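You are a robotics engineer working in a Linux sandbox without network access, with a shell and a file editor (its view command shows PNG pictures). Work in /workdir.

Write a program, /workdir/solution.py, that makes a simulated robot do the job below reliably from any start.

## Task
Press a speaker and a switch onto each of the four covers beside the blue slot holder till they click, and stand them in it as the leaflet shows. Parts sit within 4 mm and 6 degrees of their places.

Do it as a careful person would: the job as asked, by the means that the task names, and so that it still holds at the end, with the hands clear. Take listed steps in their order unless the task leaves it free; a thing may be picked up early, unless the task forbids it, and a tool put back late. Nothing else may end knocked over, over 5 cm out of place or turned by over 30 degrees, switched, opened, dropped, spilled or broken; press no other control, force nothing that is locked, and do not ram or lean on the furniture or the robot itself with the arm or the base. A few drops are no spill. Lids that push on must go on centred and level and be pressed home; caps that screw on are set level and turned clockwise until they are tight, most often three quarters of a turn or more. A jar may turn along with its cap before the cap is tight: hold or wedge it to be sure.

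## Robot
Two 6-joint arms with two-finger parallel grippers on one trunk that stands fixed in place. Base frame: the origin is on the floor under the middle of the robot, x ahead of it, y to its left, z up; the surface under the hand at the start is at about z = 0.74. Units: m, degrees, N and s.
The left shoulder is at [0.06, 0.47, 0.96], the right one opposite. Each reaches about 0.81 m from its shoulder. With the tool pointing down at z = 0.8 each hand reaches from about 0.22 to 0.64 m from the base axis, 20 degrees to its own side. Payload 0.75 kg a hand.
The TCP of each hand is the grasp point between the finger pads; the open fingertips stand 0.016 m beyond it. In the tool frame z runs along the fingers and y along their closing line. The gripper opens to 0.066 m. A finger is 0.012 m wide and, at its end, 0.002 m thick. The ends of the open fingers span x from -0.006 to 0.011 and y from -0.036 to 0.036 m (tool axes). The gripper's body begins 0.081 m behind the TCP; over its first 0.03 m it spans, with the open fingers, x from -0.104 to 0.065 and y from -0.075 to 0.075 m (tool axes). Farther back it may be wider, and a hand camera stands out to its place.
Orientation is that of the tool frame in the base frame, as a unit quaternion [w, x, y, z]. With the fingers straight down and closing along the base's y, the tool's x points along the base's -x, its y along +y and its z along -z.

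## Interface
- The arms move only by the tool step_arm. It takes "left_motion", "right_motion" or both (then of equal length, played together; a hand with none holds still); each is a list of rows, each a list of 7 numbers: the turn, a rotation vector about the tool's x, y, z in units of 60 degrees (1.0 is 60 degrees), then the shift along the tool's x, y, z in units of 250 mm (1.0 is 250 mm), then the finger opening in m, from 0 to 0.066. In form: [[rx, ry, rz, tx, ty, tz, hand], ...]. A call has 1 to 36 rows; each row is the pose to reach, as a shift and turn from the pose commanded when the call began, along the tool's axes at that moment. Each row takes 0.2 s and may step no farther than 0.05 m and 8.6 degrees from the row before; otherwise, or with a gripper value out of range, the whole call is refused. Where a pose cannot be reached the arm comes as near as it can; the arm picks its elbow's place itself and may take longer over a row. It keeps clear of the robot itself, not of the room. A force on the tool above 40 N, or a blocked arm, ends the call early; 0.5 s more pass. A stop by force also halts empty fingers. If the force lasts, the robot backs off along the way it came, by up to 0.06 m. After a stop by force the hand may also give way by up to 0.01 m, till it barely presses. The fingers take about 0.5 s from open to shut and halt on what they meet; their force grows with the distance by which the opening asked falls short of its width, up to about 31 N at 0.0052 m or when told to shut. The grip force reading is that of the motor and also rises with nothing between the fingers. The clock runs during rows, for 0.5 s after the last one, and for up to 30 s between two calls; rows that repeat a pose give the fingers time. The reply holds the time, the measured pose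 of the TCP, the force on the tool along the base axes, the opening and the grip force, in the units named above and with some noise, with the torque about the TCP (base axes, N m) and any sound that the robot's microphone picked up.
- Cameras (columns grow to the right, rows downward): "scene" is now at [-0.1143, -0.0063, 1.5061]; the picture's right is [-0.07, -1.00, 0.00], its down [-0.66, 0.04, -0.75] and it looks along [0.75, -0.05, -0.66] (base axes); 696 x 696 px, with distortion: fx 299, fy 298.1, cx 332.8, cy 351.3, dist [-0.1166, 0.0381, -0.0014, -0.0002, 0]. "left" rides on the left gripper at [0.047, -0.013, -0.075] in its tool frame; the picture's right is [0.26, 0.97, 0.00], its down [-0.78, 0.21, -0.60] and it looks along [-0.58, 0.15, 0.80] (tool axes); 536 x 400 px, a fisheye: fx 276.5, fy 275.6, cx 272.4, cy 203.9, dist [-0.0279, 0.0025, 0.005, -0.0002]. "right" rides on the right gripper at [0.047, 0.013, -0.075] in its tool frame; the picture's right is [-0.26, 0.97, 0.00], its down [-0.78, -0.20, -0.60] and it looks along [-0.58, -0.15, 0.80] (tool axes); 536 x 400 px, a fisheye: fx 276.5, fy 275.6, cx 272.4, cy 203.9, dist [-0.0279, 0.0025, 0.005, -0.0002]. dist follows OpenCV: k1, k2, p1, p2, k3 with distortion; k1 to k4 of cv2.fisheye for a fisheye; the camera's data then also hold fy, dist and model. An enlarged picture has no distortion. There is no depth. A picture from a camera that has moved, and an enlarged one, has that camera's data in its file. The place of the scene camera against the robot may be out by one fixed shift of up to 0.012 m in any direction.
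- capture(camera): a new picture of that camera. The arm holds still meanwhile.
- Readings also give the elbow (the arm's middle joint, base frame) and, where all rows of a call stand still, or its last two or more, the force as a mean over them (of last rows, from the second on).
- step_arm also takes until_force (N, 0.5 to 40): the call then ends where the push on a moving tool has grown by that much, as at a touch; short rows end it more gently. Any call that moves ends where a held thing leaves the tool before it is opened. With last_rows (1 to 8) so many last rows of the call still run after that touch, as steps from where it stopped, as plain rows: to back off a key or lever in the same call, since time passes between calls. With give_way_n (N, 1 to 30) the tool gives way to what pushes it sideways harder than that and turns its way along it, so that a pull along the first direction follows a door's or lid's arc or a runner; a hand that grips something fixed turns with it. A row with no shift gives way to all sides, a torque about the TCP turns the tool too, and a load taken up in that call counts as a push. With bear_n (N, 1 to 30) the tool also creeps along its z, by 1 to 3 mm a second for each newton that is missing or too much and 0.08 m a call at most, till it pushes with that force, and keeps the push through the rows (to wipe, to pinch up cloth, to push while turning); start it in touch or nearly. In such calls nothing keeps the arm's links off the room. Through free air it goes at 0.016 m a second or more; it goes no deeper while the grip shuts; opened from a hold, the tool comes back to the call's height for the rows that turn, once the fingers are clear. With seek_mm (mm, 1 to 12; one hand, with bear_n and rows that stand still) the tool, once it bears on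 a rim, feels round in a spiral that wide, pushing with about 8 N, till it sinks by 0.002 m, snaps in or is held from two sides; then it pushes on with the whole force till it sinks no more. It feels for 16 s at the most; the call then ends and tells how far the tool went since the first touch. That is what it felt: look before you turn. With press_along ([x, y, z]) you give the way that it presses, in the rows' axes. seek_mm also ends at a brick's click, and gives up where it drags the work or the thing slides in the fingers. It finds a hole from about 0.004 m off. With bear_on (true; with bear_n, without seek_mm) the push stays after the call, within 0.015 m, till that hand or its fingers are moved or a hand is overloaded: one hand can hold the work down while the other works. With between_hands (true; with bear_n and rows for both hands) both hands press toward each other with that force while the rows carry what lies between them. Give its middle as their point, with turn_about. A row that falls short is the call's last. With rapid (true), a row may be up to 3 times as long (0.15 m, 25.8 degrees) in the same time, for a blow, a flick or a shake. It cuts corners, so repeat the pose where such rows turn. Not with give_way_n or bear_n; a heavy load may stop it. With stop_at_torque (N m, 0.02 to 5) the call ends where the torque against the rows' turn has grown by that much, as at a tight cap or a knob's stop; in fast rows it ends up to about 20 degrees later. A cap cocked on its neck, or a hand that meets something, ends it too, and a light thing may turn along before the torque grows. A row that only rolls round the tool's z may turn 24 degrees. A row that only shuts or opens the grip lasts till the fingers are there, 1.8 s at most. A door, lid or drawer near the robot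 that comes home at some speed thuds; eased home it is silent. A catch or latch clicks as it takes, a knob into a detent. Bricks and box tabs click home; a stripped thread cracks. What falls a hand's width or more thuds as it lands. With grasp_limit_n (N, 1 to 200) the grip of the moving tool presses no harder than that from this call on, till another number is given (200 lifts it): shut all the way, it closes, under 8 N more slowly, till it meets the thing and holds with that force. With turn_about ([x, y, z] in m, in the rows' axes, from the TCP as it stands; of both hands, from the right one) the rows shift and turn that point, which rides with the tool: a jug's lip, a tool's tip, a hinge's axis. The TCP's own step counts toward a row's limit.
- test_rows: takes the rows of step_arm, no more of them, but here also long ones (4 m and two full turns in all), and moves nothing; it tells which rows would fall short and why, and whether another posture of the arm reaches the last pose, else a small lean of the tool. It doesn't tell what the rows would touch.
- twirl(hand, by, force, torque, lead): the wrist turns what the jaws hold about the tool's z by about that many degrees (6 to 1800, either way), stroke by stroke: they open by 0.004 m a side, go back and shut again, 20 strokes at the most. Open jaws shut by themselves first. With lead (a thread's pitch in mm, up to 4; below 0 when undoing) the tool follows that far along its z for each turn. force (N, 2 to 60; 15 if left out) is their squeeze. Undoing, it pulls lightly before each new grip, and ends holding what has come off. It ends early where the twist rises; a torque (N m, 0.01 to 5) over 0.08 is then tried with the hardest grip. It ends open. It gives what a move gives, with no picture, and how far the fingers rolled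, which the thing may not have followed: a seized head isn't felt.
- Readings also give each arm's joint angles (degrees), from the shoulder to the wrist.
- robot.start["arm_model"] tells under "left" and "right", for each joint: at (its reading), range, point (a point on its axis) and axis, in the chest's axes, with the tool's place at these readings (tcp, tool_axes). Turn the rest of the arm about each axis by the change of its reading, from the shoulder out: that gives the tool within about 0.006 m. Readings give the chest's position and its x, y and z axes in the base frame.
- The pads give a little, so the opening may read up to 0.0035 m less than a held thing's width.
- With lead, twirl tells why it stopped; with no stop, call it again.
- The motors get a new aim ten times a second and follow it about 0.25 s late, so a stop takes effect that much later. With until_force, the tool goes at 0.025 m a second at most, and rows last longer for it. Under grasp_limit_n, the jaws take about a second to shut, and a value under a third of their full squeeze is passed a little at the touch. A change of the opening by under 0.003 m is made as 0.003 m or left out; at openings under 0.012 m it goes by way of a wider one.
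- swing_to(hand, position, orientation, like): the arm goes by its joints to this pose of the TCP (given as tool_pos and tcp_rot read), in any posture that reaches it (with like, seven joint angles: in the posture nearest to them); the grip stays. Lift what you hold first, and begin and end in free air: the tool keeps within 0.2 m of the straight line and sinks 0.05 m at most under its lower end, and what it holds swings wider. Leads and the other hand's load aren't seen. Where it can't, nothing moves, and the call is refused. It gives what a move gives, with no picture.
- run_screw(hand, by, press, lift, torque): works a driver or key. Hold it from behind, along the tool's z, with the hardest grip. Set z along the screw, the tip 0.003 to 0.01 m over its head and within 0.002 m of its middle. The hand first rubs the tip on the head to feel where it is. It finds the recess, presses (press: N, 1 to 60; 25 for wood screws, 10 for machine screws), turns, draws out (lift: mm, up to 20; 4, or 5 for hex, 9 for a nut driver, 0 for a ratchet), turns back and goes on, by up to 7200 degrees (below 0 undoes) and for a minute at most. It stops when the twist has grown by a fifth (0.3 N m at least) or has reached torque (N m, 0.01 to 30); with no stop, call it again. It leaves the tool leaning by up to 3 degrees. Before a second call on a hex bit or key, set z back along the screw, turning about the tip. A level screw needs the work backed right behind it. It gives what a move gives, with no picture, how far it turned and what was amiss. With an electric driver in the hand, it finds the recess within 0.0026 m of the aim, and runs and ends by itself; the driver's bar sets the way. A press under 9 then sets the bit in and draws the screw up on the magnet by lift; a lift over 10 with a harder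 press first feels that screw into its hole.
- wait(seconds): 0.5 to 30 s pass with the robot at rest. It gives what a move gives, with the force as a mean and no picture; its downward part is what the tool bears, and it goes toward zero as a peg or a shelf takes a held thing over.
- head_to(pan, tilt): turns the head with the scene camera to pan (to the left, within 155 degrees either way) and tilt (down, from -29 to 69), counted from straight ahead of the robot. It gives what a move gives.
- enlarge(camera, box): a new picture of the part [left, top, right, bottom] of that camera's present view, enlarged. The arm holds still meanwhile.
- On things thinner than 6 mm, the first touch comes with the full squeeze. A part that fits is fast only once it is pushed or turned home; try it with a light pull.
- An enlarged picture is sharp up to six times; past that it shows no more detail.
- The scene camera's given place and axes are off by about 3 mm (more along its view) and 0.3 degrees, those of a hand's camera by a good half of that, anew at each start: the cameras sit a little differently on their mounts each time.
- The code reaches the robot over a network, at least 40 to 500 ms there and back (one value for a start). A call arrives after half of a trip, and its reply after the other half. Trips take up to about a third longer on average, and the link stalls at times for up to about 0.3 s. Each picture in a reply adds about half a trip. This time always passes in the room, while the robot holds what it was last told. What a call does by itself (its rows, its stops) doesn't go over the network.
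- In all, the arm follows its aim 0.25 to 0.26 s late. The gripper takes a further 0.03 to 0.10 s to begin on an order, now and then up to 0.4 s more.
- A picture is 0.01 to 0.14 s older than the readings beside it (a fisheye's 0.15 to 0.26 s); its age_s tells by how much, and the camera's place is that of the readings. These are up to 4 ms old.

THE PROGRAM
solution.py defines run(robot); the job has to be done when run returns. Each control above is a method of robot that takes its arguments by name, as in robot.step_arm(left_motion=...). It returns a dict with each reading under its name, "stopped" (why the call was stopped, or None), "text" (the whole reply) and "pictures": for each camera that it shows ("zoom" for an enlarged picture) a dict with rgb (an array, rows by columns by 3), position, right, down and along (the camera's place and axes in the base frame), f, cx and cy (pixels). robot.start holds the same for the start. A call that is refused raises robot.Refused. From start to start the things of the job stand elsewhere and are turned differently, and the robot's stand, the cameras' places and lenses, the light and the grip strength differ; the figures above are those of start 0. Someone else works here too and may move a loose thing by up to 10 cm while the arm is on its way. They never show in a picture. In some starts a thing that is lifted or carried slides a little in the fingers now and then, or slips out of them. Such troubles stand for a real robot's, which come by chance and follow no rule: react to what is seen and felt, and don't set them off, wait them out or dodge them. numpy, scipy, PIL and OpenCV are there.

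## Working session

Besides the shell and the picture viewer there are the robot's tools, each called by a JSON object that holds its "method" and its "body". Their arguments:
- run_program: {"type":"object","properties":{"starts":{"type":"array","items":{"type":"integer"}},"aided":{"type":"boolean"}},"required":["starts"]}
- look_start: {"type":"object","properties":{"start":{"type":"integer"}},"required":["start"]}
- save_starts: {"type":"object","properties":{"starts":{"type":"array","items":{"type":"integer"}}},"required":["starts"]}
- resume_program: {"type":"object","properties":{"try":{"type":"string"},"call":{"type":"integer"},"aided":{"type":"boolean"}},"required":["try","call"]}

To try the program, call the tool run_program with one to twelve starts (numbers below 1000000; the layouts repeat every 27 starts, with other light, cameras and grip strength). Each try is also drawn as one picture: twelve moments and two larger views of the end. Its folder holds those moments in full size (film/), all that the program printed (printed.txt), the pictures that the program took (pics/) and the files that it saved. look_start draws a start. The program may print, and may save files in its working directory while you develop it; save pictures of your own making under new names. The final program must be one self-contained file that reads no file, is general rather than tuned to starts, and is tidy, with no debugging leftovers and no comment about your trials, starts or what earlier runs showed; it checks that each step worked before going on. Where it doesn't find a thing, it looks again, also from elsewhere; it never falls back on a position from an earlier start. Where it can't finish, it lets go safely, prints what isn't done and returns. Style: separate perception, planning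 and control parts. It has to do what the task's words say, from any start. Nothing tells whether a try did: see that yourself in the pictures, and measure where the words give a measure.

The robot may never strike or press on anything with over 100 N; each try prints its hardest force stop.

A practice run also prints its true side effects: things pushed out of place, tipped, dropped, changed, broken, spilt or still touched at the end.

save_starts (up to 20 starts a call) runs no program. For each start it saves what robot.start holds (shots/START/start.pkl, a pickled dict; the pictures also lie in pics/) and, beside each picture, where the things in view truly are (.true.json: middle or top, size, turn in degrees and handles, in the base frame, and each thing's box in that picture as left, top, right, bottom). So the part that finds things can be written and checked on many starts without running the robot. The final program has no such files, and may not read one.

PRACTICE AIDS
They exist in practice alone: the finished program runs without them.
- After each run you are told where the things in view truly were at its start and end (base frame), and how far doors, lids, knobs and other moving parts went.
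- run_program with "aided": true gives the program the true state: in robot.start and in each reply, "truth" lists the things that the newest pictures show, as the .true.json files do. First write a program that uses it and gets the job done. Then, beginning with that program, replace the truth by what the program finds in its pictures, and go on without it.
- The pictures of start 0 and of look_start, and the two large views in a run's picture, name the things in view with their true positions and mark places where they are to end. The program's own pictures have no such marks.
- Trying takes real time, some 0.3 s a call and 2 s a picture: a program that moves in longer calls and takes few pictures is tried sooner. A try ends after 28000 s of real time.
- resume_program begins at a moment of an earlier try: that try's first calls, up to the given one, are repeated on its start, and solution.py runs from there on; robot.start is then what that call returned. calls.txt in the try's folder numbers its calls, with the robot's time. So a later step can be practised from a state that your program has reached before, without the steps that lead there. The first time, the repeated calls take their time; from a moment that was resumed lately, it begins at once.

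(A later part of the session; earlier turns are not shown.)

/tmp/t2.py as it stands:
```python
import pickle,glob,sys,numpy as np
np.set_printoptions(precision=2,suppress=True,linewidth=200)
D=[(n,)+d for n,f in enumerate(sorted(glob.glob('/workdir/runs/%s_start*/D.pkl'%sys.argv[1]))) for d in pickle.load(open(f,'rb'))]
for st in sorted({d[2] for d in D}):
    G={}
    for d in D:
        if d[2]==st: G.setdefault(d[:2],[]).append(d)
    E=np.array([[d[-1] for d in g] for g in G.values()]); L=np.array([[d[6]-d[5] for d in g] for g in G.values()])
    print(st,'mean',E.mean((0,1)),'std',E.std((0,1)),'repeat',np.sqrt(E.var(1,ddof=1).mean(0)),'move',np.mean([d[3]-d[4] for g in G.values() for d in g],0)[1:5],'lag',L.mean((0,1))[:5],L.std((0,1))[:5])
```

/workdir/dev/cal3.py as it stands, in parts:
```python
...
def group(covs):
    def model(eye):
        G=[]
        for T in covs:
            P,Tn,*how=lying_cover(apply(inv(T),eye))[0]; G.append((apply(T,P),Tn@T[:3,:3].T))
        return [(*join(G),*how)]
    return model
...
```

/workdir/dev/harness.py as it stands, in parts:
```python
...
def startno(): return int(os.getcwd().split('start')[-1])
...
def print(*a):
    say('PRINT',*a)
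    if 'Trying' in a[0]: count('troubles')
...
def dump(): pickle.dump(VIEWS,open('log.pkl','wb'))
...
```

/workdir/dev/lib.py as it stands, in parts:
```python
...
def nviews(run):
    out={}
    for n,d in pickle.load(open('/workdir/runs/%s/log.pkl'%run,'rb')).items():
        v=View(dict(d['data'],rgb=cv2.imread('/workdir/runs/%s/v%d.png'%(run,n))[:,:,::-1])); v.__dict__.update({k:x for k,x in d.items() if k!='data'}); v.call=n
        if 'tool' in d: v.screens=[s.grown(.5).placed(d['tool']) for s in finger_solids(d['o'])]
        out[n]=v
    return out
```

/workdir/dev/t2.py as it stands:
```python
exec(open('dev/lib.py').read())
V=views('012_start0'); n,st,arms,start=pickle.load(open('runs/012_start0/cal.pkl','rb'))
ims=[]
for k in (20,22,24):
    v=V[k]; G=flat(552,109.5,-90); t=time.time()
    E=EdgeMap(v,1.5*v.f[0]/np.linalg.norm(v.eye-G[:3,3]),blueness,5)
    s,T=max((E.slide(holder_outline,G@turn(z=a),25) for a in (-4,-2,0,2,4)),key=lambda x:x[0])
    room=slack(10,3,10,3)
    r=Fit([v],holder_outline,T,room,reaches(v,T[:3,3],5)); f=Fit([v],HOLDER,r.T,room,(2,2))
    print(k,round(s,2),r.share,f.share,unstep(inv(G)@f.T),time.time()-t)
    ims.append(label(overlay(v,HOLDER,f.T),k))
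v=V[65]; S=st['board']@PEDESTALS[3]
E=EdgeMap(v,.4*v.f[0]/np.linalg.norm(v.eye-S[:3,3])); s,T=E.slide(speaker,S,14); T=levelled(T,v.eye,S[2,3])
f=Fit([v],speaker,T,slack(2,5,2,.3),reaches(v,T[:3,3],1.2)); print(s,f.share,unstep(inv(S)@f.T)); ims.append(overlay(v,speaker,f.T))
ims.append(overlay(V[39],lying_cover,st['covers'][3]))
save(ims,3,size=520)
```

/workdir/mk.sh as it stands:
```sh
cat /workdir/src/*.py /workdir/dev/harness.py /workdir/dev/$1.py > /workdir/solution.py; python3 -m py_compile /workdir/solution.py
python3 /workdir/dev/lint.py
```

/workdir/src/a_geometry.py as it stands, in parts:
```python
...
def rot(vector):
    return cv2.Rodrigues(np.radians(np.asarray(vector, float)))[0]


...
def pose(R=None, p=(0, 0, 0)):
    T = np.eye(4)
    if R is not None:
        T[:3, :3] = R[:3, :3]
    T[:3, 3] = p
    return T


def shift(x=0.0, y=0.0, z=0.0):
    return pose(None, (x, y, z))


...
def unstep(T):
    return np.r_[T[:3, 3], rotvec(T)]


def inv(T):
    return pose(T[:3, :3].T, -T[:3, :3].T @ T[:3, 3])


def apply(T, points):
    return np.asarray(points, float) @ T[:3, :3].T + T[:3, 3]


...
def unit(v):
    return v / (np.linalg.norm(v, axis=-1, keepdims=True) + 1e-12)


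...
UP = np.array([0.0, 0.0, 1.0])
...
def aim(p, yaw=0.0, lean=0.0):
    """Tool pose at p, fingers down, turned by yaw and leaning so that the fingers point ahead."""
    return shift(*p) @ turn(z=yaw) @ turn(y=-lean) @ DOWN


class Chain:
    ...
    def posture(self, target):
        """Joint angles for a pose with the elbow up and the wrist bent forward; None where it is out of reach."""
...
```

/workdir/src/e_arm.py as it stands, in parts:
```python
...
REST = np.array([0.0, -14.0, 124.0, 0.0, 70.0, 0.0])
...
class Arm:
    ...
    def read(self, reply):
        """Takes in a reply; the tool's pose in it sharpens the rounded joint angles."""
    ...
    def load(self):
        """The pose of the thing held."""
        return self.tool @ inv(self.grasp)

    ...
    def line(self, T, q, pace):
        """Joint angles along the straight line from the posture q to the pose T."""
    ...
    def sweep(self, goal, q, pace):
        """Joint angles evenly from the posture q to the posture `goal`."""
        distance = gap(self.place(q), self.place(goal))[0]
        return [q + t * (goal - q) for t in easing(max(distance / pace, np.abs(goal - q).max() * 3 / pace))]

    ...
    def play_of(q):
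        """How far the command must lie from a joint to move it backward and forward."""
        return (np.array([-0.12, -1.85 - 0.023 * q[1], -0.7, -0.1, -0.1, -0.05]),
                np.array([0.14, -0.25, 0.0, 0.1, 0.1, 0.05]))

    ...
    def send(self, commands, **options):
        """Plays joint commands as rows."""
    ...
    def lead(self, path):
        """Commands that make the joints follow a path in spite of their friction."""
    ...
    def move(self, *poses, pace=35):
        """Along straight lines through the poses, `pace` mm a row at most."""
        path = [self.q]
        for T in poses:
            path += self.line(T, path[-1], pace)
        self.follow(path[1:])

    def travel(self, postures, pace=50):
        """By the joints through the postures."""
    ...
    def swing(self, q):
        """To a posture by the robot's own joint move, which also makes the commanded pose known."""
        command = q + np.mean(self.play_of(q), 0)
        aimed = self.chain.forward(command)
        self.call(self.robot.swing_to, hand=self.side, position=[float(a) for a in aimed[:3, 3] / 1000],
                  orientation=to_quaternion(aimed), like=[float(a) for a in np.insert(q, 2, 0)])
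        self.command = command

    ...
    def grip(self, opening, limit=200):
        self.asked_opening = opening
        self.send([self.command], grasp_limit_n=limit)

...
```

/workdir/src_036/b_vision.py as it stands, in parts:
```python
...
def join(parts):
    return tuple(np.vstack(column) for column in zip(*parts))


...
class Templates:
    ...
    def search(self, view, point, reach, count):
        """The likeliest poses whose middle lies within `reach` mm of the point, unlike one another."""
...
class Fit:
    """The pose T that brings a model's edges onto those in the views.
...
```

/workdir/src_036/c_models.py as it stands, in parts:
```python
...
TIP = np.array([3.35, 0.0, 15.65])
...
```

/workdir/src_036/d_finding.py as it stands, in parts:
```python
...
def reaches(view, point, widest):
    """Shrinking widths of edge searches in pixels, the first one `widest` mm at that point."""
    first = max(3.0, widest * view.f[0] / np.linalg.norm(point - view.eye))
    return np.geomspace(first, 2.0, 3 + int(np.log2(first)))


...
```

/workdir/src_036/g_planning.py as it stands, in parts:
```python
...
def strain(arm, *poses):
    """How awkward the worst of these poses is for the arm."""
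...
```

```bash
cd /workdir && cat > dev/t40.py <<'E'
exec(open('/workdir/dev/lib.py').read())
import re
for d in sorted(glob.glob('/workdir/runs/%s_start*'%sys.argv[1])):
    run=d.split('/')[-1]; V=nviews(run); L=open(d+'/log.txt').read().split('\n')
    for i,l in enumerate(L):
        m=re.search(r'COME_TO (left|right) %s.*G\(w([\d.]+)'%sys.argv[2],l)
        if not m: continue
        ns=[];res=None;ho='HAND_OVER' in ' '.join(L[i-9:i])
        for x in L[i+1:i+70]:
            f=re.search(r'fit (\d+) %s 0'%sys.argv[2],x)
            if f: ns.append(int(f.group(1)))
            g=re.search(r'nudge \w+ \[.*?\] left \[(.*?)\]',x)
            if g and len(ns)==2: res=np.array(g.group(1).split(),float)
            if len(ns)==3 or 'PRINT' in x: break
        if len(ns)<3 or res is None: continue
        a,b,c=(V[n] for n in ns); T2=b.fits[-1][1]; off=unstep(inv(c.fits[-1][2])@c.fits[-1][1])[:3]
        J=Fit([a,b],globals()[sys.argv[2]],T2,(2,2,2,3,3,3),reaches(b,T2[:3,3],0.8))
        R=inv(b.tool)[:3,:3]; W=R@T2[:3,:3]
        print(run[-1],ns[0],m.group(1)[0],m.group(2),'H' if ho else ' ','tool xz: off',(W@off)[::2].round(1),'arm',(R@res)[::2].round(1),'rest',(W@off-R@res)[::2].round(1),'joint',(R@(J.T-T2)[:3,3])[::2].round(1),'%.2f'%J.share,'1->2',(R@(T2-a.fits[-1][1])[:3,3])[::2].round(1),'0->1',(R@(a.fits[-1][1]-a.fits[-1][2])[:3,3])[::2].round(1))
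E
python3 dev/t40.py 036 switch | sed 's/  */ /g' | sort -k5,5 -k4,4 -s
```

```text
0 192 l 6 H tool xz: off [-0.1 0.5] arm [-0.6 -1. ] rest [0.5 1.5] joint [-0.3 0.5] 0.34 1->2 [ 0.6 -0.9] 0->1 [0.2 5.4]
0 305 r 6 H tool xz: off [-0.5 1.6] arm [ 0.6 -0.1] rest [-1.1 1.8] joint [ 0.2 -0.4] 0.34 1->2 [ 0.5 -1.5] 0->1 [-0.7 0.2]
0 548 r 6 H tool xz: off [-0.3 2.2] arm [0.2 0.2] rest [-0.5 2. ] joint [-0.3 0.2] 0.48 1->2 [ 0.5 -0.6] 0->1 [-0.7 -0.2]
1 232 r 6 H tool xz: off [-0.7 2.4] arm [ 0.1 -0.2] rest [-0.8 2.6] joint [-0.8 1.3] 0.40 1->2 [ 0.6 -0.5] 0->1 [1.1 2.7]
1 355 r 6 H tool xz: off [-0.4 2.5] arm [ 0.2 -0.4] rest [-0.6 2.9] joint [-1.1 1.9] 0.45 1->2 [ 0.7 -1. ] 0->1 [1.3 2.5]
1 533 r 6 H tool xz: off [-2.1 0.9] arm [-1.2 -0.2] rest [-0.9 1.1] joint [ 0.6 -1.2] 0.46 1->2 [-0.1 -0.3] 0->1 [ 0.4 -1.4]
2 107 l 6 H tool xz: off [-0.7 2. ] arm [ 0.2 -0.1] rest [-0.9 2.2] joint [-0.3 0.8] 0.33 1->2 [-0.3 0.7] 0->1 [2.3 2.9]
2 347 r 6 H tool xz: off [ 0.3 -0.2] arm [0.7 0.1] rest [-0.4 -0.3] joint [-0.4 0.7] 0.41 1->2 [ 0.5 -0.9] 0->1 [-0.9 0. ]
2 467 r 6 H tool xz: off [-0.8 0.6] arm [-0.6 -0.5] rest [-0.2 1.1] joint [-0.2 0.2] 0.35 1->2 [ 1. -0.5] 0->1 [-0.5 2.1]
3 93 r 6 H tool xz: off [-1.1 1.4] arm [-0.5 -1.2] rest [-0.5 2.6] joint [-1.1 1.8] 0.44 1->2 [ 0.9 -1.4] 0->1 [-0.5 0.4]
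3 214 r 6 H tool xz: off [0.7 2.5] arm [2.3 0.4] rest [-1.6 2.1] joint [ 0.3 -0.6] 0.25 1->2 [-0.3 -1.1] 0->1 [-0.8 -1.8]
4 104 r 6 H tool xz: off [0. 1.9] arm [-0.1 -0.7] rest [0.2 2.6] joint [-0.6 1.1] 0.39 1->2 [ 0.5 -0.8] 0->1 [ 1.3 -0.1]
4 230 r 6 H tool xz: off [-0.2 2.3] arm [-0.1 -0.1] rest [-0.1 2.4] joint [ 0.7 -1.1] 0.36 1->2 [-0.5 -0.2] 0->1 [ 2.2 -1.8]
4 361 r 6 H tool xz: off [-0.1 0.8] arm [ 0.5 -0.8] rest [-0.6 1.6] joint [ 0.8 -1.5] 0.35 1->2 [-0.1 -0.7] 0->1 [ 1.5 -3.4]
4 514 r 6 H tool xz: off [-0.3 0.4] arm [ 0.1 -0.3] rest [-0.4 0.7] joint [-0.3 0.5] 0.35 1->2 [-0.6 -1.9] 0->1 [-0.1 -2.8]
5 103 r 6 H tool xz: off [-0.3 -1. ] arm [-0.4 -0.2] rest [ 0.1 -0.8] joint [-0.2 0.5] 0.40 1->2 [-0.5 0.7] 0->1 [-0. -4.]
5 219 r 6 H tool xz: off [0.1 1. ] arm [-0.2 -0.1] rest [0.3 1.1] joint [-0.4 0.5] 0.47 1->2 [-0.3 0.7] 0->1 [ 1.5 -1.1]
5 348 r 6 H tool xz: off [-0.2 0.5] arm [-0. -0.] rest [-0.2 0.5] joint [ 1.1 -1.7] 0.37 1->2 [-0. -1.1] 0->1 [-0.8 -1.5]
6 126 l 6 H tool xz: off [ 0.2 -2.3] arm [ 0.4 -0.3] rest [-0.2 -2. ] joint [ 0.4 -0.3] 0.31 1->2 [-0.7 0.4] 0->1 [-1.1 1.9]
6 242 r 6 H tool xz: off [0.4 2. ] arm [1.7 0.2] rest [-1.3 1.9] joint [-0.4 0.8] 0.33 1->2 [ 0.8 -2.3] 0->1 [-0.6 2.2]
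6 359 r 6 H tool xz: off [ 0.4 -0.4] arm [ 0.5 -0.8] rest [-0.1 0.4] joint [ 0.2 -0.3] 0.40 1->2 [ 0.5 -1.9] 0->1 [-0. 1.8]
6 523 r 6 H tool xz: off [-1. 1.2] arm [-0.1 -0.2] rest [-0.9 1.4] joint [ 0.3 -0.5] 0.42 1->2 [ 0.4 -1.8] 0->1 [-0.1 2.7]
6 482 l 13.5 tool xz: off [ 0.3 -1.7] arm [0.3 0.1] rest [-0. -1.8] joint [ 0.2 -0.2] 0.57 1->2 [ 0. -0.7] 0->1 [-0.6 3.6]
0 178 r 26.8 tool xz: off [1.1 0.2] arm [ 0.6 -0.1] rest [0.5 0.3] joint [-0. 0.1] 0.34 1->2 [ 1. -0.5] 0->1 [-2.6 2.2]
0 289 l 26.8 tool xz: off [-3.1 1.5] arm [-0.6 2.4] rest [-2.6 -0.8] joint [ 0. -0.] 0.41 1->2 [ 0.4 -0.1] 0->1 [-0.9 1.6]
0 535 l 26.8 tool xz: off [2.2 0.1] arm [0.9 0.2] rest [ 1.3 -0.1] joint [ 0.2 -0.3] 0.54 1->2 [ 0. -0.3] 0->1 [-0.1 1.7]
1 49 r 26.8 tool xz: off [ 0.7 -0.8] arm [0.1 0.1] rest [ 0.5 -0.9] joint [-0.4 1. ] 0.40 1->2 [-0.5 -0.1] 0->1 [1. 0.6]
1 217 l 26.8 tool xz: off [-0.4 0.1] arm [1.2 0.5] rest [-1.6 -0.4] joint [ 0.7 -1.2] 0.45 1->2 [ 0. -1.] 0->1 [-0. 1.8]
1 343 l 26.8 tool xz: off [-0.5 -1.6] arm [ 0.4 -0.6] rest [-0.9 -1. ] joint [ 0.3 -0.5] 0.37 1->2 [-0.1 -0.5] 0->1 [-0.5 1.8]
1 521 l 26.8 tool xz: off [-0.8 -1.8] arm [-0.1 0.8] rest [-0.7 -2.6] joint [-0.7 1.5] 0.38 1->2 [ 0.4 -0.3] 0->1 [-0.8 2.8]
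2 93 r 26.8 tool xz: off [-0.3 -1.8] arm [0.9 0. ] rest [-1.3 -1.8] joint [ 0.2 -0.4] 0.53 1->2 [ 0. -0.2] 0->1 [-1.4 1.4]
2 331 l 26.8 tool xz: off [-0.8 -0.8] arm [0.8 0.2] rest [-1.6 -1. ] joint [-0.1 0.3] 0.59 1->2 [ 0.3 -0.6] 0->1 [-0.5 2.5]
2 453 l 26.8 tool xz: off [-0.6 -1.8] arm [0.7 1. ] rest [-1.3 -2.8] joint [-0.3 0.6] 0.57 1->2 [0. 0.1] 0->1 [-0. 1.4]
3 79 l 26.8 tool xz: off [-0.8 0.1] arm [-0.3 0.5] rest [-0.5 -0.4] joint [-0.2 0.3] 0.48 1->2 [0.3 0.2] 0->1 [-0.3 1.3]
3 199 l 26.8 tool xz: off [ 1. -2.9] arm [-0.2 -0.2] rest [ 1.2 -2.7] joint [ 0.4 -1. ] 0.57 1->2 [ 0.1 -0.1] 0->1 [-0. 1.3]
4 92 l 26.8 tool xz: off [-0.4 -2.6] arm [ 0.2 -0.3] rest [-0.7 -2.2] joint [ 0.5 -1. ] 0.48 1->2 [-0.3 0.1] 0->1 [0.1 1.1]
4 217 l 26.8 tool xz: off [-1.1 -0.4] arm [-0.1 0.2] rest [-1. -0.7] joint [ 0.1 -0.1] 0.60 1->2 [ 0. -0.2] 0->1 [-0.2 1.4]
4 348 l 26.8 tool xz: off [-0.9 -0.2] arm [0.1 1.1] rest [-1. -1.4] joint [-0.6 1.4] 0.51 1->2 [ 0.2 -0.1] 0->1 [-0.4 2.3]
4 500 l 26.8 tool xz: off [-1.2 -1.7] arm [-1. -0.2] rest [-0.2 -1.5] joint [-0.5 1. ] 0.50 1->2 [ 0.3 -0.3] 0->1 [-0.5 1.6]
5 88 l 26.8 tool xz: off [-3. -1.3] arm [-0.2 0.7] rest [-2.8 -2. ] joint [-0. 0.] 0.44 1->2 [-0.1 0.5] 0->1 [-1. 0.5]
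5 204 l 26.8 tool xz: off [-0.7 -0.5] arm [0.5 0.3] rest [-1.2 -0.8] joint [ 0.3 -0.6] 0.68 1->2 [-0.1 -0.1] 0->1 [0.6 1.3]
5 334 l 26.8 tool xz: off [-2.1 0.3] arm [-0.8 0.5] rest [-1.3 -0.1] joint [-0.1 0.2] 0.49 1->2 [-0.1 -1.1] 0->1 [-0.1 2. ]
6 114 r 26.8 tool xz: off [-0.1 -2.4] arm [ 0.5 -1.1] rest [-0.6 -1.3] joint [-0.3 0.7] 0.60 1->2 [ 0.1 -0.1] 0->1 [-0.1 1.6]
6 227 l 26.8 tool xz: off [0.9 0.3] arm [0.6 0.4] rest [ 0.3 -0.1] joint [ 0.2 -0.4] 0.65 1->2 [-0.1 0.1] 0->1 [-0.2 2. ]
6 344 l 26.8 tool xz: off [-0.1 0.6] arm [0.2 0.7] rest [-0.3 -0.1] joint [-0. 0.1] 0.57 1->2 [ 0.2 -0.6] 0->1 [-0.5 3. ]
6 456 l 26.8 tool xz: off [-3.2 -0.4] arm [0.2 0.1] rest [-3.4 -0.4] joint [-0.1 0.2] 0.59 1->2 [ 0.2 -0.4] 0->1 [-0.6 3.2]
6 508 l 26.8 tool xz: off [0.3 1. ] arm [1.6 0.5] rest [-1.3 0.4] joint [ 0.6 -1. ] 0.45 1->2 [-0. -1.1] 0->1 [-0.2 3.2]
0 92 l 6 tool xz: off [-1.6 -3.1] arm [-0.4 -0.6] rest [-1.2 -2.4] joint [ 0. -0.1] 0.50 1->2 [ 0.2 -0.8] 0->1 [0.3 0.8]
0 429 l 6 tool xz: off [ 1.7 -0.9] arm [0.9 0.5] rest [ 0.8 -1.3] joint [-0.3 0.5] 0.49 1->2 [ 0.2 -0.2] 0->1 [0. 2.3]
1 117 l 6 tool xz: off [-2.5 -1.5] arm [-0.2 -0.5] rest [-2.3 -1. ] joint [-0.6 1.1] 0.50 1->2 [ 1. -2.1] 0->1 [0.1 1. ]
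2 228 l 6 tool xz: off [-0.3 -1.3] arm [-0.2 0.4] rest [-0.1 -1.6] joint [ 0.4 -0.7] 0.56 1->2 [-0.3 0.2] 0->1 [-0.2 0.4]
5 461 l 6 tool xz: off [-1.3 -3.1] arm [-0.3 -0.3] rest [-1. -2.8] joint [ 0. -0.] 0.41 1->2 [0.1 0.5] 0->1 [-0. 0.]
```

```bash
cd /workdir && sed -i '/^_nudge=Arm.nudge/,/^Arm.nudge=_n/d' dev/harness.py && cat > dev/x34.py <<'E'
def experiment(robot):
    arm=Arm(robot,'left' if startno()%2==0 else 'right'); arm.swing(REST); rng=np.random.default_rng(startno()); D=[]
    for k in range(6):
        while True:
            p=(rng.uniform(290,450),arm.sign*rng.uniform(-70,170),815); T=aim(p,rng.uniform(-150,150),rng.choice([0,0,15]))
            if strain(arm,T,shift(z=45)@T)<2 and abs(arm.posture(T)[5])<170: break
        q=arm.posture(T); arm.travel([arm.posture(shift(z=45)@T)]); tip=apply(T,TIP)
        r=unit((tip-arm.shoulder)*(1,1,0)); t=np.cross(UP,r); B=np.array([r,t,UP])
        for style,dwell in enumerate([None,0,1,2]):
            for rep in range(2):
                G=shift(*rng.normal(0,0.7,3))@T; g=arm.posture(G); tip=apply(G,TIP); arm.asked_opening=20
                arm.move(shift(z=12)@G); q0=arm.q.copy()
                C=arm.lead(arm.line(G,arm.q,17))
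                if dwell is not None: C+=[C[-1]]*dwell+[g+np.mean(arm.play_of(g),0)]
                arm.send(C); e=B@(apply(arm.tool,TIP)-tip)
                D.append((k,style,g,q0,arm.q.copy(),arm.command.copy(),e))
                arm.grip(0,15); e=B@(apply(arm.tool,TIP)-tip)
                D.append((k,style+10,g,q0,arm.q.copy(),arm.command.copy(),e))
                D.append((k,style+20,g,q0,arm.q.copy(),arm.command.copy(),e-D[-2][-1]))
        pickle.dump(D,open('D.pkl','wb'))
E
sh mk.sh x34
```

```text
no attribute part size 1009
no attribute arm creep 2115
no attribute arm creep 2140
no attribute part shape 1010
```

{"method": "run_program", "body": {"starts": [0,1], "aided": true}}

```text
start 0: the program ran to its end; ended at 256 s after 151 calls; force stops 0; side effects: none; picture: runs/042_start0/film.png
truly, at the start (base frame, m): bare safe cover middle [0.399, -0.056, 0.749], turned -87.0 degrees; bare safe cover middle [0.402, -0.232, 0.749], turned -159.0 degrees; bare safe cover middle [0.603, -0.055, 0.749], turned -84.0 degrees; bare safe cover middle [0.626, -0.212, 0.749], turned -93.0 degrees; green safe speaker middle [0.4, 0.172, 0.756], turned -90.0 degrees; silver power switch middle [0.307, 0.181, 0.743], turned -80.0 degrees; green safe speaker middle [0.4, 0.136, 0.756], turned -90.0 degrees; silver power switch middle [0.302, 0.112, 0.743], turned 73.0 degrees; green safe speaker middle [0.4, 0.1, 0.756], turned -90.0 degrees; silver power switch middle [0.302, 0.053, 0.743], turned 77.0 degrees; green safe speaker middle [0.4, 0.064, 0.756], turned -90.0 degrees; silver power switch middle [0.358, 0.064, 0.757], turned -90.0 degrees; white parts board middle [0.378, 0.118, 0.747], turned -90.0 degrees; grey tray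 middle [0.415, 0.305, 0.751], turned -90.0 degrees
truly, at the end (base frame, m): bare safe cover middle [0.399, -0.056, 0.749], turned -87.0 degrees; bare safe cover middle [0.402, -0.232, 0.749], turned -159.0 degrees; bare safe cover middle [0.603, -0.055, 0.749], turned -84.0 degrees; bare safe cover middle [0.626, -0.212, 0.749], turned -93.0 degrees; green safe speaker middle [0.4, 0.172, 0.756], turned -90.0 degrees; silver power switch middle [0.307, 0.181, 0.743], turned -80.0 degrees; green safe speaker middle [0.4, 0.136, 0.756], turned -90.0 degrees; silver power switch middle [0.302, 0.112, 0.743], turned 73.0 degrees; green safe speaker middle [0.4, 0.1, 0.756], turned -90.0 degrees; silver power switch middle [0.302, 0.053, 0.743], turned 77.0 degrees; green safe speaker middle [0.4, 0.064, 0.756], turned -90.0 degrees; silver power switch middle [0.358, 0.064, 0.757], turned -90.0 degrees; white parts board middle [0.378, 0.118, 0.747], turned -90.0 degrees; grey tray middle [0.415, 0.305, 0.751], turned -90.0 degrees; green test cell middle [0.66, 0.34, 0.765], turned -90.0 degrees; green test cell middle [0.66, 0.395, 0.765], turned -90.0 degrees

start 1: the program ran to its end; ended at 283 s after 151 calls; force stops 0; side effects: none; picture: runs/042_start1/film.png
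truly, at the start (base frame, m): bare safe cover middle [0.417, -0.116, 0.749], turned -85.0 degrees; bare safe cover middle [0.413, -0.292, 0.749], turned -70.0 degrees; bare safe cover middle [0.599, -0.071, 0.749], turned -10.0 degrees; bare safe cover middle [0.643, -0.284, 0.749], turned -44.0 degrees; green safe speaker middle [0.403, 0.166, 0.756], turned -86.0 degrees; silver power switch middle [0.332, 0.141, 0.747], turned -150.0 degrees; green safe speaker middle [0.406, 0.13, 0.756], turned -86.0 degrees; silver power switch middle [0.297, 0.098, 0.743], turned -163.0 degrees; green safe speaker middle [0.408, 0.094, 0.756], turned -86.0 degrees; silver power switch middle [0.337, -0.014, 0.743], turned -168.0 degrees; green safe speaker middle [0.411, 0.058, 0.756], turned -86.0 degrees; silver power switch middle [0.369, 0.056, 0.757], turned -86.0 degrees; white parts board middle [0.385, 0.111, 0.747], turned -86.0 degrees; grey tray middle [0.415, 0.305, 0.751], turned -90.0 degrees
truly, at the end (base frame, m): bare safe cover middle [0.417, -0.116, 0.749], turned -85.0 degrees; bare safe cover middle [0.413, -0.292, 0.749], turned -70.0 degrees; bare safe cover middle [0.599, -0.071, 0.749], turned -10.0 degrees; bare safe cover middle [0.643, -0.284, 0.749], turned -44.0 degrees; green safe speaker middle [0.403, 0.166, 0.756], turned -86.0 degrees; silver power switch middle [0.332, 0.141, 0.747], turned -150.0 degrees; green safe speaker middle [0.406, 0.13, 0.756], turned -86.0 degrees; silver power switch middle [0.297, 0.098, 0.743], turned -163.0 degrees; green safe speaker middle [0.408, 0.094, 0.756], turned -86.0 degrees; silver power switch middle [0.337, -0.014, 0.743], turned -168.0 degrees; green safe speaker middle [0.411, 0.058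, 0.756], turned -86.0 degrees; silver power switch middle [0.369, 0.056, 0.757], turned -86.0 degrees; white parts board middle [0.385, 0.111, 0.747], turned -86.0 degrees; grey tray middle [0.415, 0.305, 0.751], turned -90.0 degrees; green circuit board middle [0.535, -0.467, 0.752], turned -90.0 degrees
```

```bash
cd /workdir && python3 /tmp/t2.py 042 | sed 's/move.*lag/lag/'
```

```text
0 mean [-0.22 -0.06  0.41] std [0.88 0.51 1.1 ] repeat [0.76 0.47 0.66] lag [-0.02 -0.16 -0.04  0.   -0.16] [0.13 0.13 0.22 0.21 0.22]
1 mean [-0.14 -0.14  0.75] std [0.95 0.62 1.32] repeat [0.75 0.55 0.82] lag [ 0.03 -1.4  -0.35 -0.04 -0.1 ] [0.06 0.29 0.2  0.09 0.18]
2 mean [-0.3  -0.12  0.5 ] std [0.72 0.47 1.01] repeat [0.73 0.45 0.87] lag [-0.01 -1.41 -0.39 -0.01 -0.06] [0.06 0.26 0.16 0.09 0.17]
3 mean [-0.54 -0.27  0.3 ] std [1.09 0.35 1.27] repeat [1.28 0.29 1.27] lag [ 0.02 -1.38 -0.49 -0.04  0.  ] [0.05 0.26 0.25 0.11 0.18]
10 mean [-0.89 -0.05 -1.63] std [0.85 0.74 1.49] repeat [0.78 0.72 0.93] lag [ 0.   -0.32 -0.21 -0.03  0.04] [0.09 0.15 0.22 0.12 0.17]
11 mean [ 0.27 -0.16  0.91] std [0.81 0.47 1.53] repeat [0.75 0.45 1.03] lag [ 0.03 -1.39 -0.33 -0.01 -0.03] [0.06 0.3  0.21 0.09 0.19]
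12 mean [-0.08 -0.2   0.51] std [0.73 0.5  1.09] repeat [0.71 0.58 0.98] lag [-0.01 -1.4  -0.41 -0.01  0.02] [0.05 0.26 0.17 0.11 0.19]
13 mean [-0.46 -0.21  0.47] std [0.9  0.46 1.15] repeat [1.02 0.35 1.07] lag [ 0.02 -1.37 -0.48 -0.03 -0.  ] [0.04 0.26 0.23 0.13 0.16]
20 mean [-0.68  0.01 -2.05] std [0.62 0.58 0.94] repeat [0.58 0.43 0.85] lag [ 0.   -0.32 -0.21 -0.03  0.04] [0.09 0.15 0.22 0.12 0.17]
21 mean [ 0.41 -0.02  0.16] std [0.49 0.44 0.34] repeat [0.49 0.4  0.34] lag [ 0.03 -1.39 -0.33 -0.01 -0.03] [0.06 0.3  0.21 0.09 0.19]
22 mean [ 0.23 -0.08  0.02] std [0.33 0.29 0.43] repeat [0.39 0.24 0.5 ] lag [-0.01 -1.4  -0.41 -0.01  0.02] [0.05 0.26 0.17 0.11 0.19]
23 mean [0.09 0.06 0.17] std [0.37 0.36 0.27] repeat [0.35 0.31 0.23] lag [ 0.02 -1.37 -0.48 -0.03 -0.  ] [0.04 0.26 0.23 0.13 0.16]
```

```bash
cd /workdir && cat > /tmp/t3.py <<'E'
import pickle,glob,sys,numpy as np
np.set_printoptions(precision=2,suppress=True,linewidth=200)
D=[(n,)+d for n,f in enumerate(sorted(glob.glob('/workdir/runs/%s_start*/D.pkl'%sys.argv[1]))) for d in pickle.load(open(f,'rb'))]
G={}
for d in D:
    if d[2]<10: G.setdefault(d[:2],[]).append(d)
for k,g in G.items():
    E=np.array([d[-1] for d in g]); print(k,g[0][3][1:5].round(),'mv',(g[0][3]-g[0][4])[1:3].round(1),'z',E[:,2].round(1),'r',E[:,0].round(1))
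E
python3 /tmp/t3.py 042
```

```text
(0, 0) [36. 85. -0. 59.] mv [1.2 0.5] z [ 0.3  1.4  0.8  1.7  0.3 -0.1  0.7  0.5] r [ 0.5  0.8 -0.4  1.5 -0.3  1.  -0.2  0.4]
(0, 1) [52. 54. -0. 74.] mv [1.  0.6] z [-0.1  0.5  0.6  0.9  0.5  0.1  0.1 -1.1] r [ 0.2 -0.3  0.1  0.5 -1.2 -0.6 -0.1 -0.7]
(0, 2) [54. 50. -0. 76.] mv [0.9 0.3] z [-0.1 -0.1 -0.  -3.  -1.3 -0.  -0.8  0.7] r [-0.6  0.3 -0.5 -1.9 -0.1 -0.8 -0.3 -0.9]
(0, 3) [55. 47. -0. 77.] mv [1.  0.4] z [-0.8 -3.5 -0.8 -0.6  1.8 -1.  -0.9 -1. ] r [ 0.3 -2.9 -0.8  0.1 -0.6 -1.  -0.2  0.1]
(0, 4) [ 46.  67. -16.  69.] mv [1.  0.7] z [ 0.  -0.8 -0.3 -0.4 -1.3  0.2 -1.4 -1.8] r [-0.1 -0.  -0.5 -0.8 -0.7  0.1 -1.4 -1.5]
(0, 5) [33. 90.  0. 57.] mv [1.4 0.4] z [ 0.8  1.   0.1  0.3  0.7  0.   2.6 -1.8] r [ 0.6  0.5 -0.5  0.7  0.1 -1.1  2.4 -2.3]
(1, 0) [38. 83. -7. 73.] mv [1.2 0.4] z [ 1.   0.7  1.2  1.  -0.5 -0.   0.6  0.9] r [-0.2  1.2  0.2  1.5  0.3 -1.  -0.5  0.1]
(1, 1) [ 20. 116. -20.  36.] mv [1.9 0.8] z [2.  1.9 2.3 1.7 2.1 1.5 1.  1.5] r [ 0.3  0.1  1.3  0.6  0.7  1.  -1.2  0.9]
(1, 2) [ 22. 112.  20.  41.] mv [1.9 0.1] z [0.6 1.1 2.2 1.9 2.1 0.9 0.8 0.6] r [-0.6 -0.4 -0.2 -0.4 -0.8 -0.3 -1.4 -0.3]
(1, 3) [45. 68. -0. 67.] mv [1.  0.6] z [-0.3  0.1  3.1  1.3  0.4  0.3  0.7  1.4] r [-1.8 -1.2  0.  -0.6  0.1 -1.4 -2.4 -1.6]
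(1, 4) [42. 73. -0. 65.] mv [1.3 0.3] z [ 0.8  0.6 -0.5  0.3  0.9  2.7  2.1 -1.7] r [-1.  -0.9 -2.7 -1.1 -0.7  1.2  1.2 -1.9]
(1, 5) [29. 98. -0. 53.] mv [1.4 0.5] z [1.6 1.2 1.5 2.7 0.6 1.1 2.  1.5] r [ 0.3 -0.1 -0.   0.3 -0.9 -0.4 -0.5 -0.5]
```

```bash
cd /workdir && cat > dev/x35.py <<'E'
def experiment(robot):
    arm=Arm(robot,'left' if startno()%2==0 else 'right'); arm.swing(REST); rng=np.random.default_rng(startno()); D=[]
    for k in range(12):
        while True:
            p=(rng.uniform(280,450),arm.sign*rng.uniform(-70,170),815); T=aim(p,rng.uniform(-150,150),rng.choice([0,0,15]))
            if strain(arm,T,shift(z=45)@T)<3 and abs(arm.posture(T)[5])<165: break
        q=arm.posture(T); arm.travel([arm.posture(shift(z=45)@T)]); tip=apply(T,TIP)
        r=unit((tip-arm.shoulder)*(1,1,0)); t=np.cross(UP,r); B=np.array([r,t,UP])
        for style,(pitch,roll,pace) in enumerate([(3,0,17),(3,3,17),(5,3,17),(3,3,8)]):
            for rep in range(2):
                G=shift(*rng.normal(0,0.7,3))@T; g=arm.posture(G); tip=apply(G,TIP); arm.asked_opening=20
                S=shift(*tip+12*UP)@pose(rot(-pitch*t+roll*r))@shift(*-tip)@G
                arm.move(S); q0=arm.q.copy()
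                C=arm.lead(arm.sweep(g,arm.q,pace))
                C+=[C[-1]]+[g+np.mean(arm.play_of(g),0)]
                arm.send(C); e=B@(apply(arm.tool,TIP)-tip)
                D.append((k,style,g,q0,arm.q.copy(),arm.command.copy(),e))
        pickle.dump(D,open('D.pkl','wb'))
E
sh mk.sh x35 >/dev/null
```

```text
(no output)
```

{"method": "run_program", "body": {"starts": [2,3], "aided": true}}

```text
start 2: the program ran to its end; ended at 2 s after 2 calls; force stops 0; side effects: none; picture: runs/043_start2/film.png
truly, at the start (base frame, m): bare safe cover middle [0.394, -0.043, 0.749], turned -89.0 degrees; bare safe cover middle [0.387, -0.255, 0.749], turned -165.0 degrees; bare safe cover middle [0.572, -0.051, 0.749], turned -87.0 degrees; bare safe cover middle [0.587, -0.21, 0.749], turned 0.0 degrees; green safe speaker middle [0.4, 0.169, 0.756], turned -91.0 degrees; silver power switch middle [0.311, 0.18, 0.743], turned -82.0 degrees; green safe speaker middle [0.399, 0.133, 0.756], turned -91.0 degrees; silver power switch middle [0.357, 0.133, 0.757], turned -91.0 degrees; green safe speaker middle [0.399, 0.097, 0.756], turned -91.0 degrees; silver power switch middle [0.3, 0.056, 0.743], turned 90.0 degrees; green safe speaker middle [0.398, 0.061, 0.756], turned -91.0 degrees; silver power switch middle [0.318, 0.111, 0.743], turned 51.0 degrees; white parts board middle [0.377, 0.115, 0.747], turned -91.0 degrees; grey tray middle [0.415, 0.305, 0.751], turned -90.0 degrees
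truly, at the end (base frame, m): bare safe cover middle [0.394, -0.043, 0.749], turned -89.0 degrees; bare safe cover middle [0.387, -0.255, 0.749], turned -165.0 degrees; bare safe cover middle [0.572, -0.051, 0.749], turned -87.0 degrees; bare safe cover middle [0.587, -0.21, 0.749], turned 0.0 degrees; green safe speaker middle [0.4, 0.169, 0.756], turned -91.0 degrees; silver power switch middle [0.311, 0.18, 0.743], turned -82.0 degrees; green safe speaker middle [0.399, 0.133, 0.756], turned -91.0 degrees; silver power switch middle [0.357, 0.133, 0.757], turned -91.0 degrees; green safe speaker middle [0.399, 0.097, 0.756], turned -91.0 degrees; silver power switch middle [0.3, 0.056, 0.743], turned 90.0 degrees; green safe speaker middle [0.398, 0.061, 0.756], turned -91.0 degrees; silver power switch middle [0.318, 0.111, 0.743], turned 51.0 degrees; yellow cloth middle [0.452, 0.537, 0.756], its own corners [[0.421, 0.619, 0.741], [0.372, 0.531, 0.76], [0.416, 0.433, 0.741], [0.537, 0.543, 0.741]], 30% lying open; grey tray middle [0.415, 0.305, 0.751], turned -90.0 degrees; green test cell middle [0.615, 0.43, 0.765], turned -90.0 degrees; black loupe middle [0.615, 0.49, 0.755], turned -90.0 degrees
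e Trouble(f"{self.side} arm: {refusal}") from None
<run_path>.Trouble: left arm: 0.0661 is not a number from 0 to 0.066

start 3: the program ran to its end; ended at 396 s after 205 calls; force stops 0; side effects: none; picture: runs/043_start3/film.png
truly, at the start (base frame, m): bare safe cover middle [0.398, 0.041, 0.749], turned -95.0 degrees; bare safe cover middle [0.405, -0.115, 0.749], turned -90.0 degrees; bare safe cover middle [0.604, 0.04, 0.749], turned -92.0 degrees; bare safe cover middle [0.585, -0.115, 0.749], turned -90.0 degrees; green safe speaker middle [0.417, 0.274, 0.756], turned -94.0 degrees; silver power switch middle [0.362, 0.286, 0.749], turned 83.0 degrees; green safe speaker middle [0.415, 0.238, 0.756], turned -94.0 degrees; silver power switch middle [0.31, 0.25, 0.743], turned 16.0 degrees; green safe speaker middle [0.412, 0.202, 0.756], turned -94.0 degrees; silver power switch middle [0.31, 0.144, 0.743], turned 17.0 degrees; green safe speaker middle [0.409, 0.166, 0.756], turned -94.0 degrees; silver power switch middle [0.305, 0.2, 0.743], turned 156.0 degrees; white parts board middle [0.391, 0.221, 0.747], turned -94.0 degrees; grey tray middle [0.415, 0.405, 0.751], turned -90.0 degrees; green test cell middle [0.66, 0.44, 0.765], turned -90.0 degrees; green test cell middle [0.615, 0.53, 0.765], turned -90.0 degrees
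truly, at the end (base frame, m): bare safe cover middle [0.398, 0.041, 0.749], turned -95.0 degrees; bare safe cover middle [0.405, -0.115, 0.749], turned -90.0 degrees; bare safe cover middle [0.604, 0.04, 0.749], turned -92.0 degrees; bare safe cover middle [0.585, -0.115, 0.749], turned -90.0 degrees; green safe speaker middle [0.417, 0.274, 0.756], turned -94.0 degrees; silver power switch middle [0.362, 0.286, 0.749], turned 83.0 degrees; green safe speaker middle [0.415, 0.238, 0.756], turned -94.0 degrees; silver power switch middle [0.31, 0.25, 0.743], turned 16.0 degrees; green safe speaker middle [0.412, 0.202, 0.756], turned -94.0 degrees; silver power switch middle [0.31, 0.144, 0.743], turned 17.0 degrees; green safe speaker middle [0.409, 0.166, 0.756], turned -94.0 degrees; silver power switch middle [0.305, 0.2, 0.743], turned 156.0 degrees; white parts board middle [0.391, 0.221, 0.747], turned -94.0 degrees; grey tray middle [0.415, 0.405, 0.751], turned -90.0 degrees; green circuit board middle [0.535, -0.367, 0.752], turned -90.0 degrees; green test cell middle [0.66, 0.44, 0.765], turned -90.0 degrees
```

```bash
cd /workdir && python3 /tmp/t2.py 043 | sed 's/lag.*//'; cat > /tmp/t3.py <<'E'
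import pickle,glob,sys,numpy as np
np.set_printoptions(precision=2,suppress=True,linewidth=200)
for n,f in enumerate(sorted(glob.glob('/workdir/runs/%s_start*/D.pkl'%sys.argv[1]))):
  D=pickle.load(open(f,'rb'))
  for st in range(4):
    G=np.array([d[2] for d in D if d[1]==st]); E=np.array([d[4]-d[2] for d in D if d[1]==st]); X=np.array([d[-1] for d in D if d[1]==st])
    A=np.c_[np.ones(len(G)),(G[:,1]-45)/10]; c=np.linalg.lstsq(A,np.c_[E[:,:5],X],rcond=None)[0]
    print(n,st,'bias',c[0],'slope',c[1],'res',(np.c_[E[:,:5],X]-A@c).std(0)[5:])
E
python3 /tmp/t3.py 043 | sed 's/  */ /g'
```

```text
0 mean [-0.31  0.06  0.48] std [0.63 0.67 0.87] repeat [0.75 0.47 0.96] move [ 3.18 -3.38 -0.16  3.01] 
1 mean [-0.28 -0.18  0.43] std [0.58 0.53 0.7 ] repeat [0.42 0.43 0.6 ] move [ 3.1  -3.35 -3.64  2.89] 
2 mean [-0.34 -0.03  0.7 ] std [0.59 0.62 0.76] repeat [0.47 0.49 0.69] move [ 4.39 -5.83 -3.95  5.97] 
3 mean [-0.29  0.13  0.26] std [0.86 0.49 0.67] repeat [0.61 0.35 0.65] move [ 3.11 -3.36 -3.63  2.9 ] 
0 0 bias [ 0.01 -0.16 0.22 -0.02 -0.1 -0.4 0.01 0.39] slope [-0. -0.01 0.08 -0.01 -0.05 -0.16 -0.1 -0.16] res [0.61 0.67 0.85]
0 1 bias [-0.06 -0.17 0.27 0.09 -0.13 -0.48 -0.24 0.24] slope [-0.01 -0.04 0.16 0.01 -0.1 -0.36 -0.11 -0.32] res [0.49 0.53 0.65]
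0 2 bias [-0. -0.24 0.35 0.04 -0.15 -0.6 0.06 0.53] slope [ 0.02 -0.05 0.19 0.01 -0.08 -0.47 0.17 -0.3 ] res [0.45 0.61 0.72]
0 3 bias [ 0. -0.17 0.3 0.08 -0.13 -0.62 0.25 0.06] slope [ 0.01 -0.07 0.22 0.05 -0.11 -0.58 0.2 -0.35] res [0.72 0.46 0.61]
```

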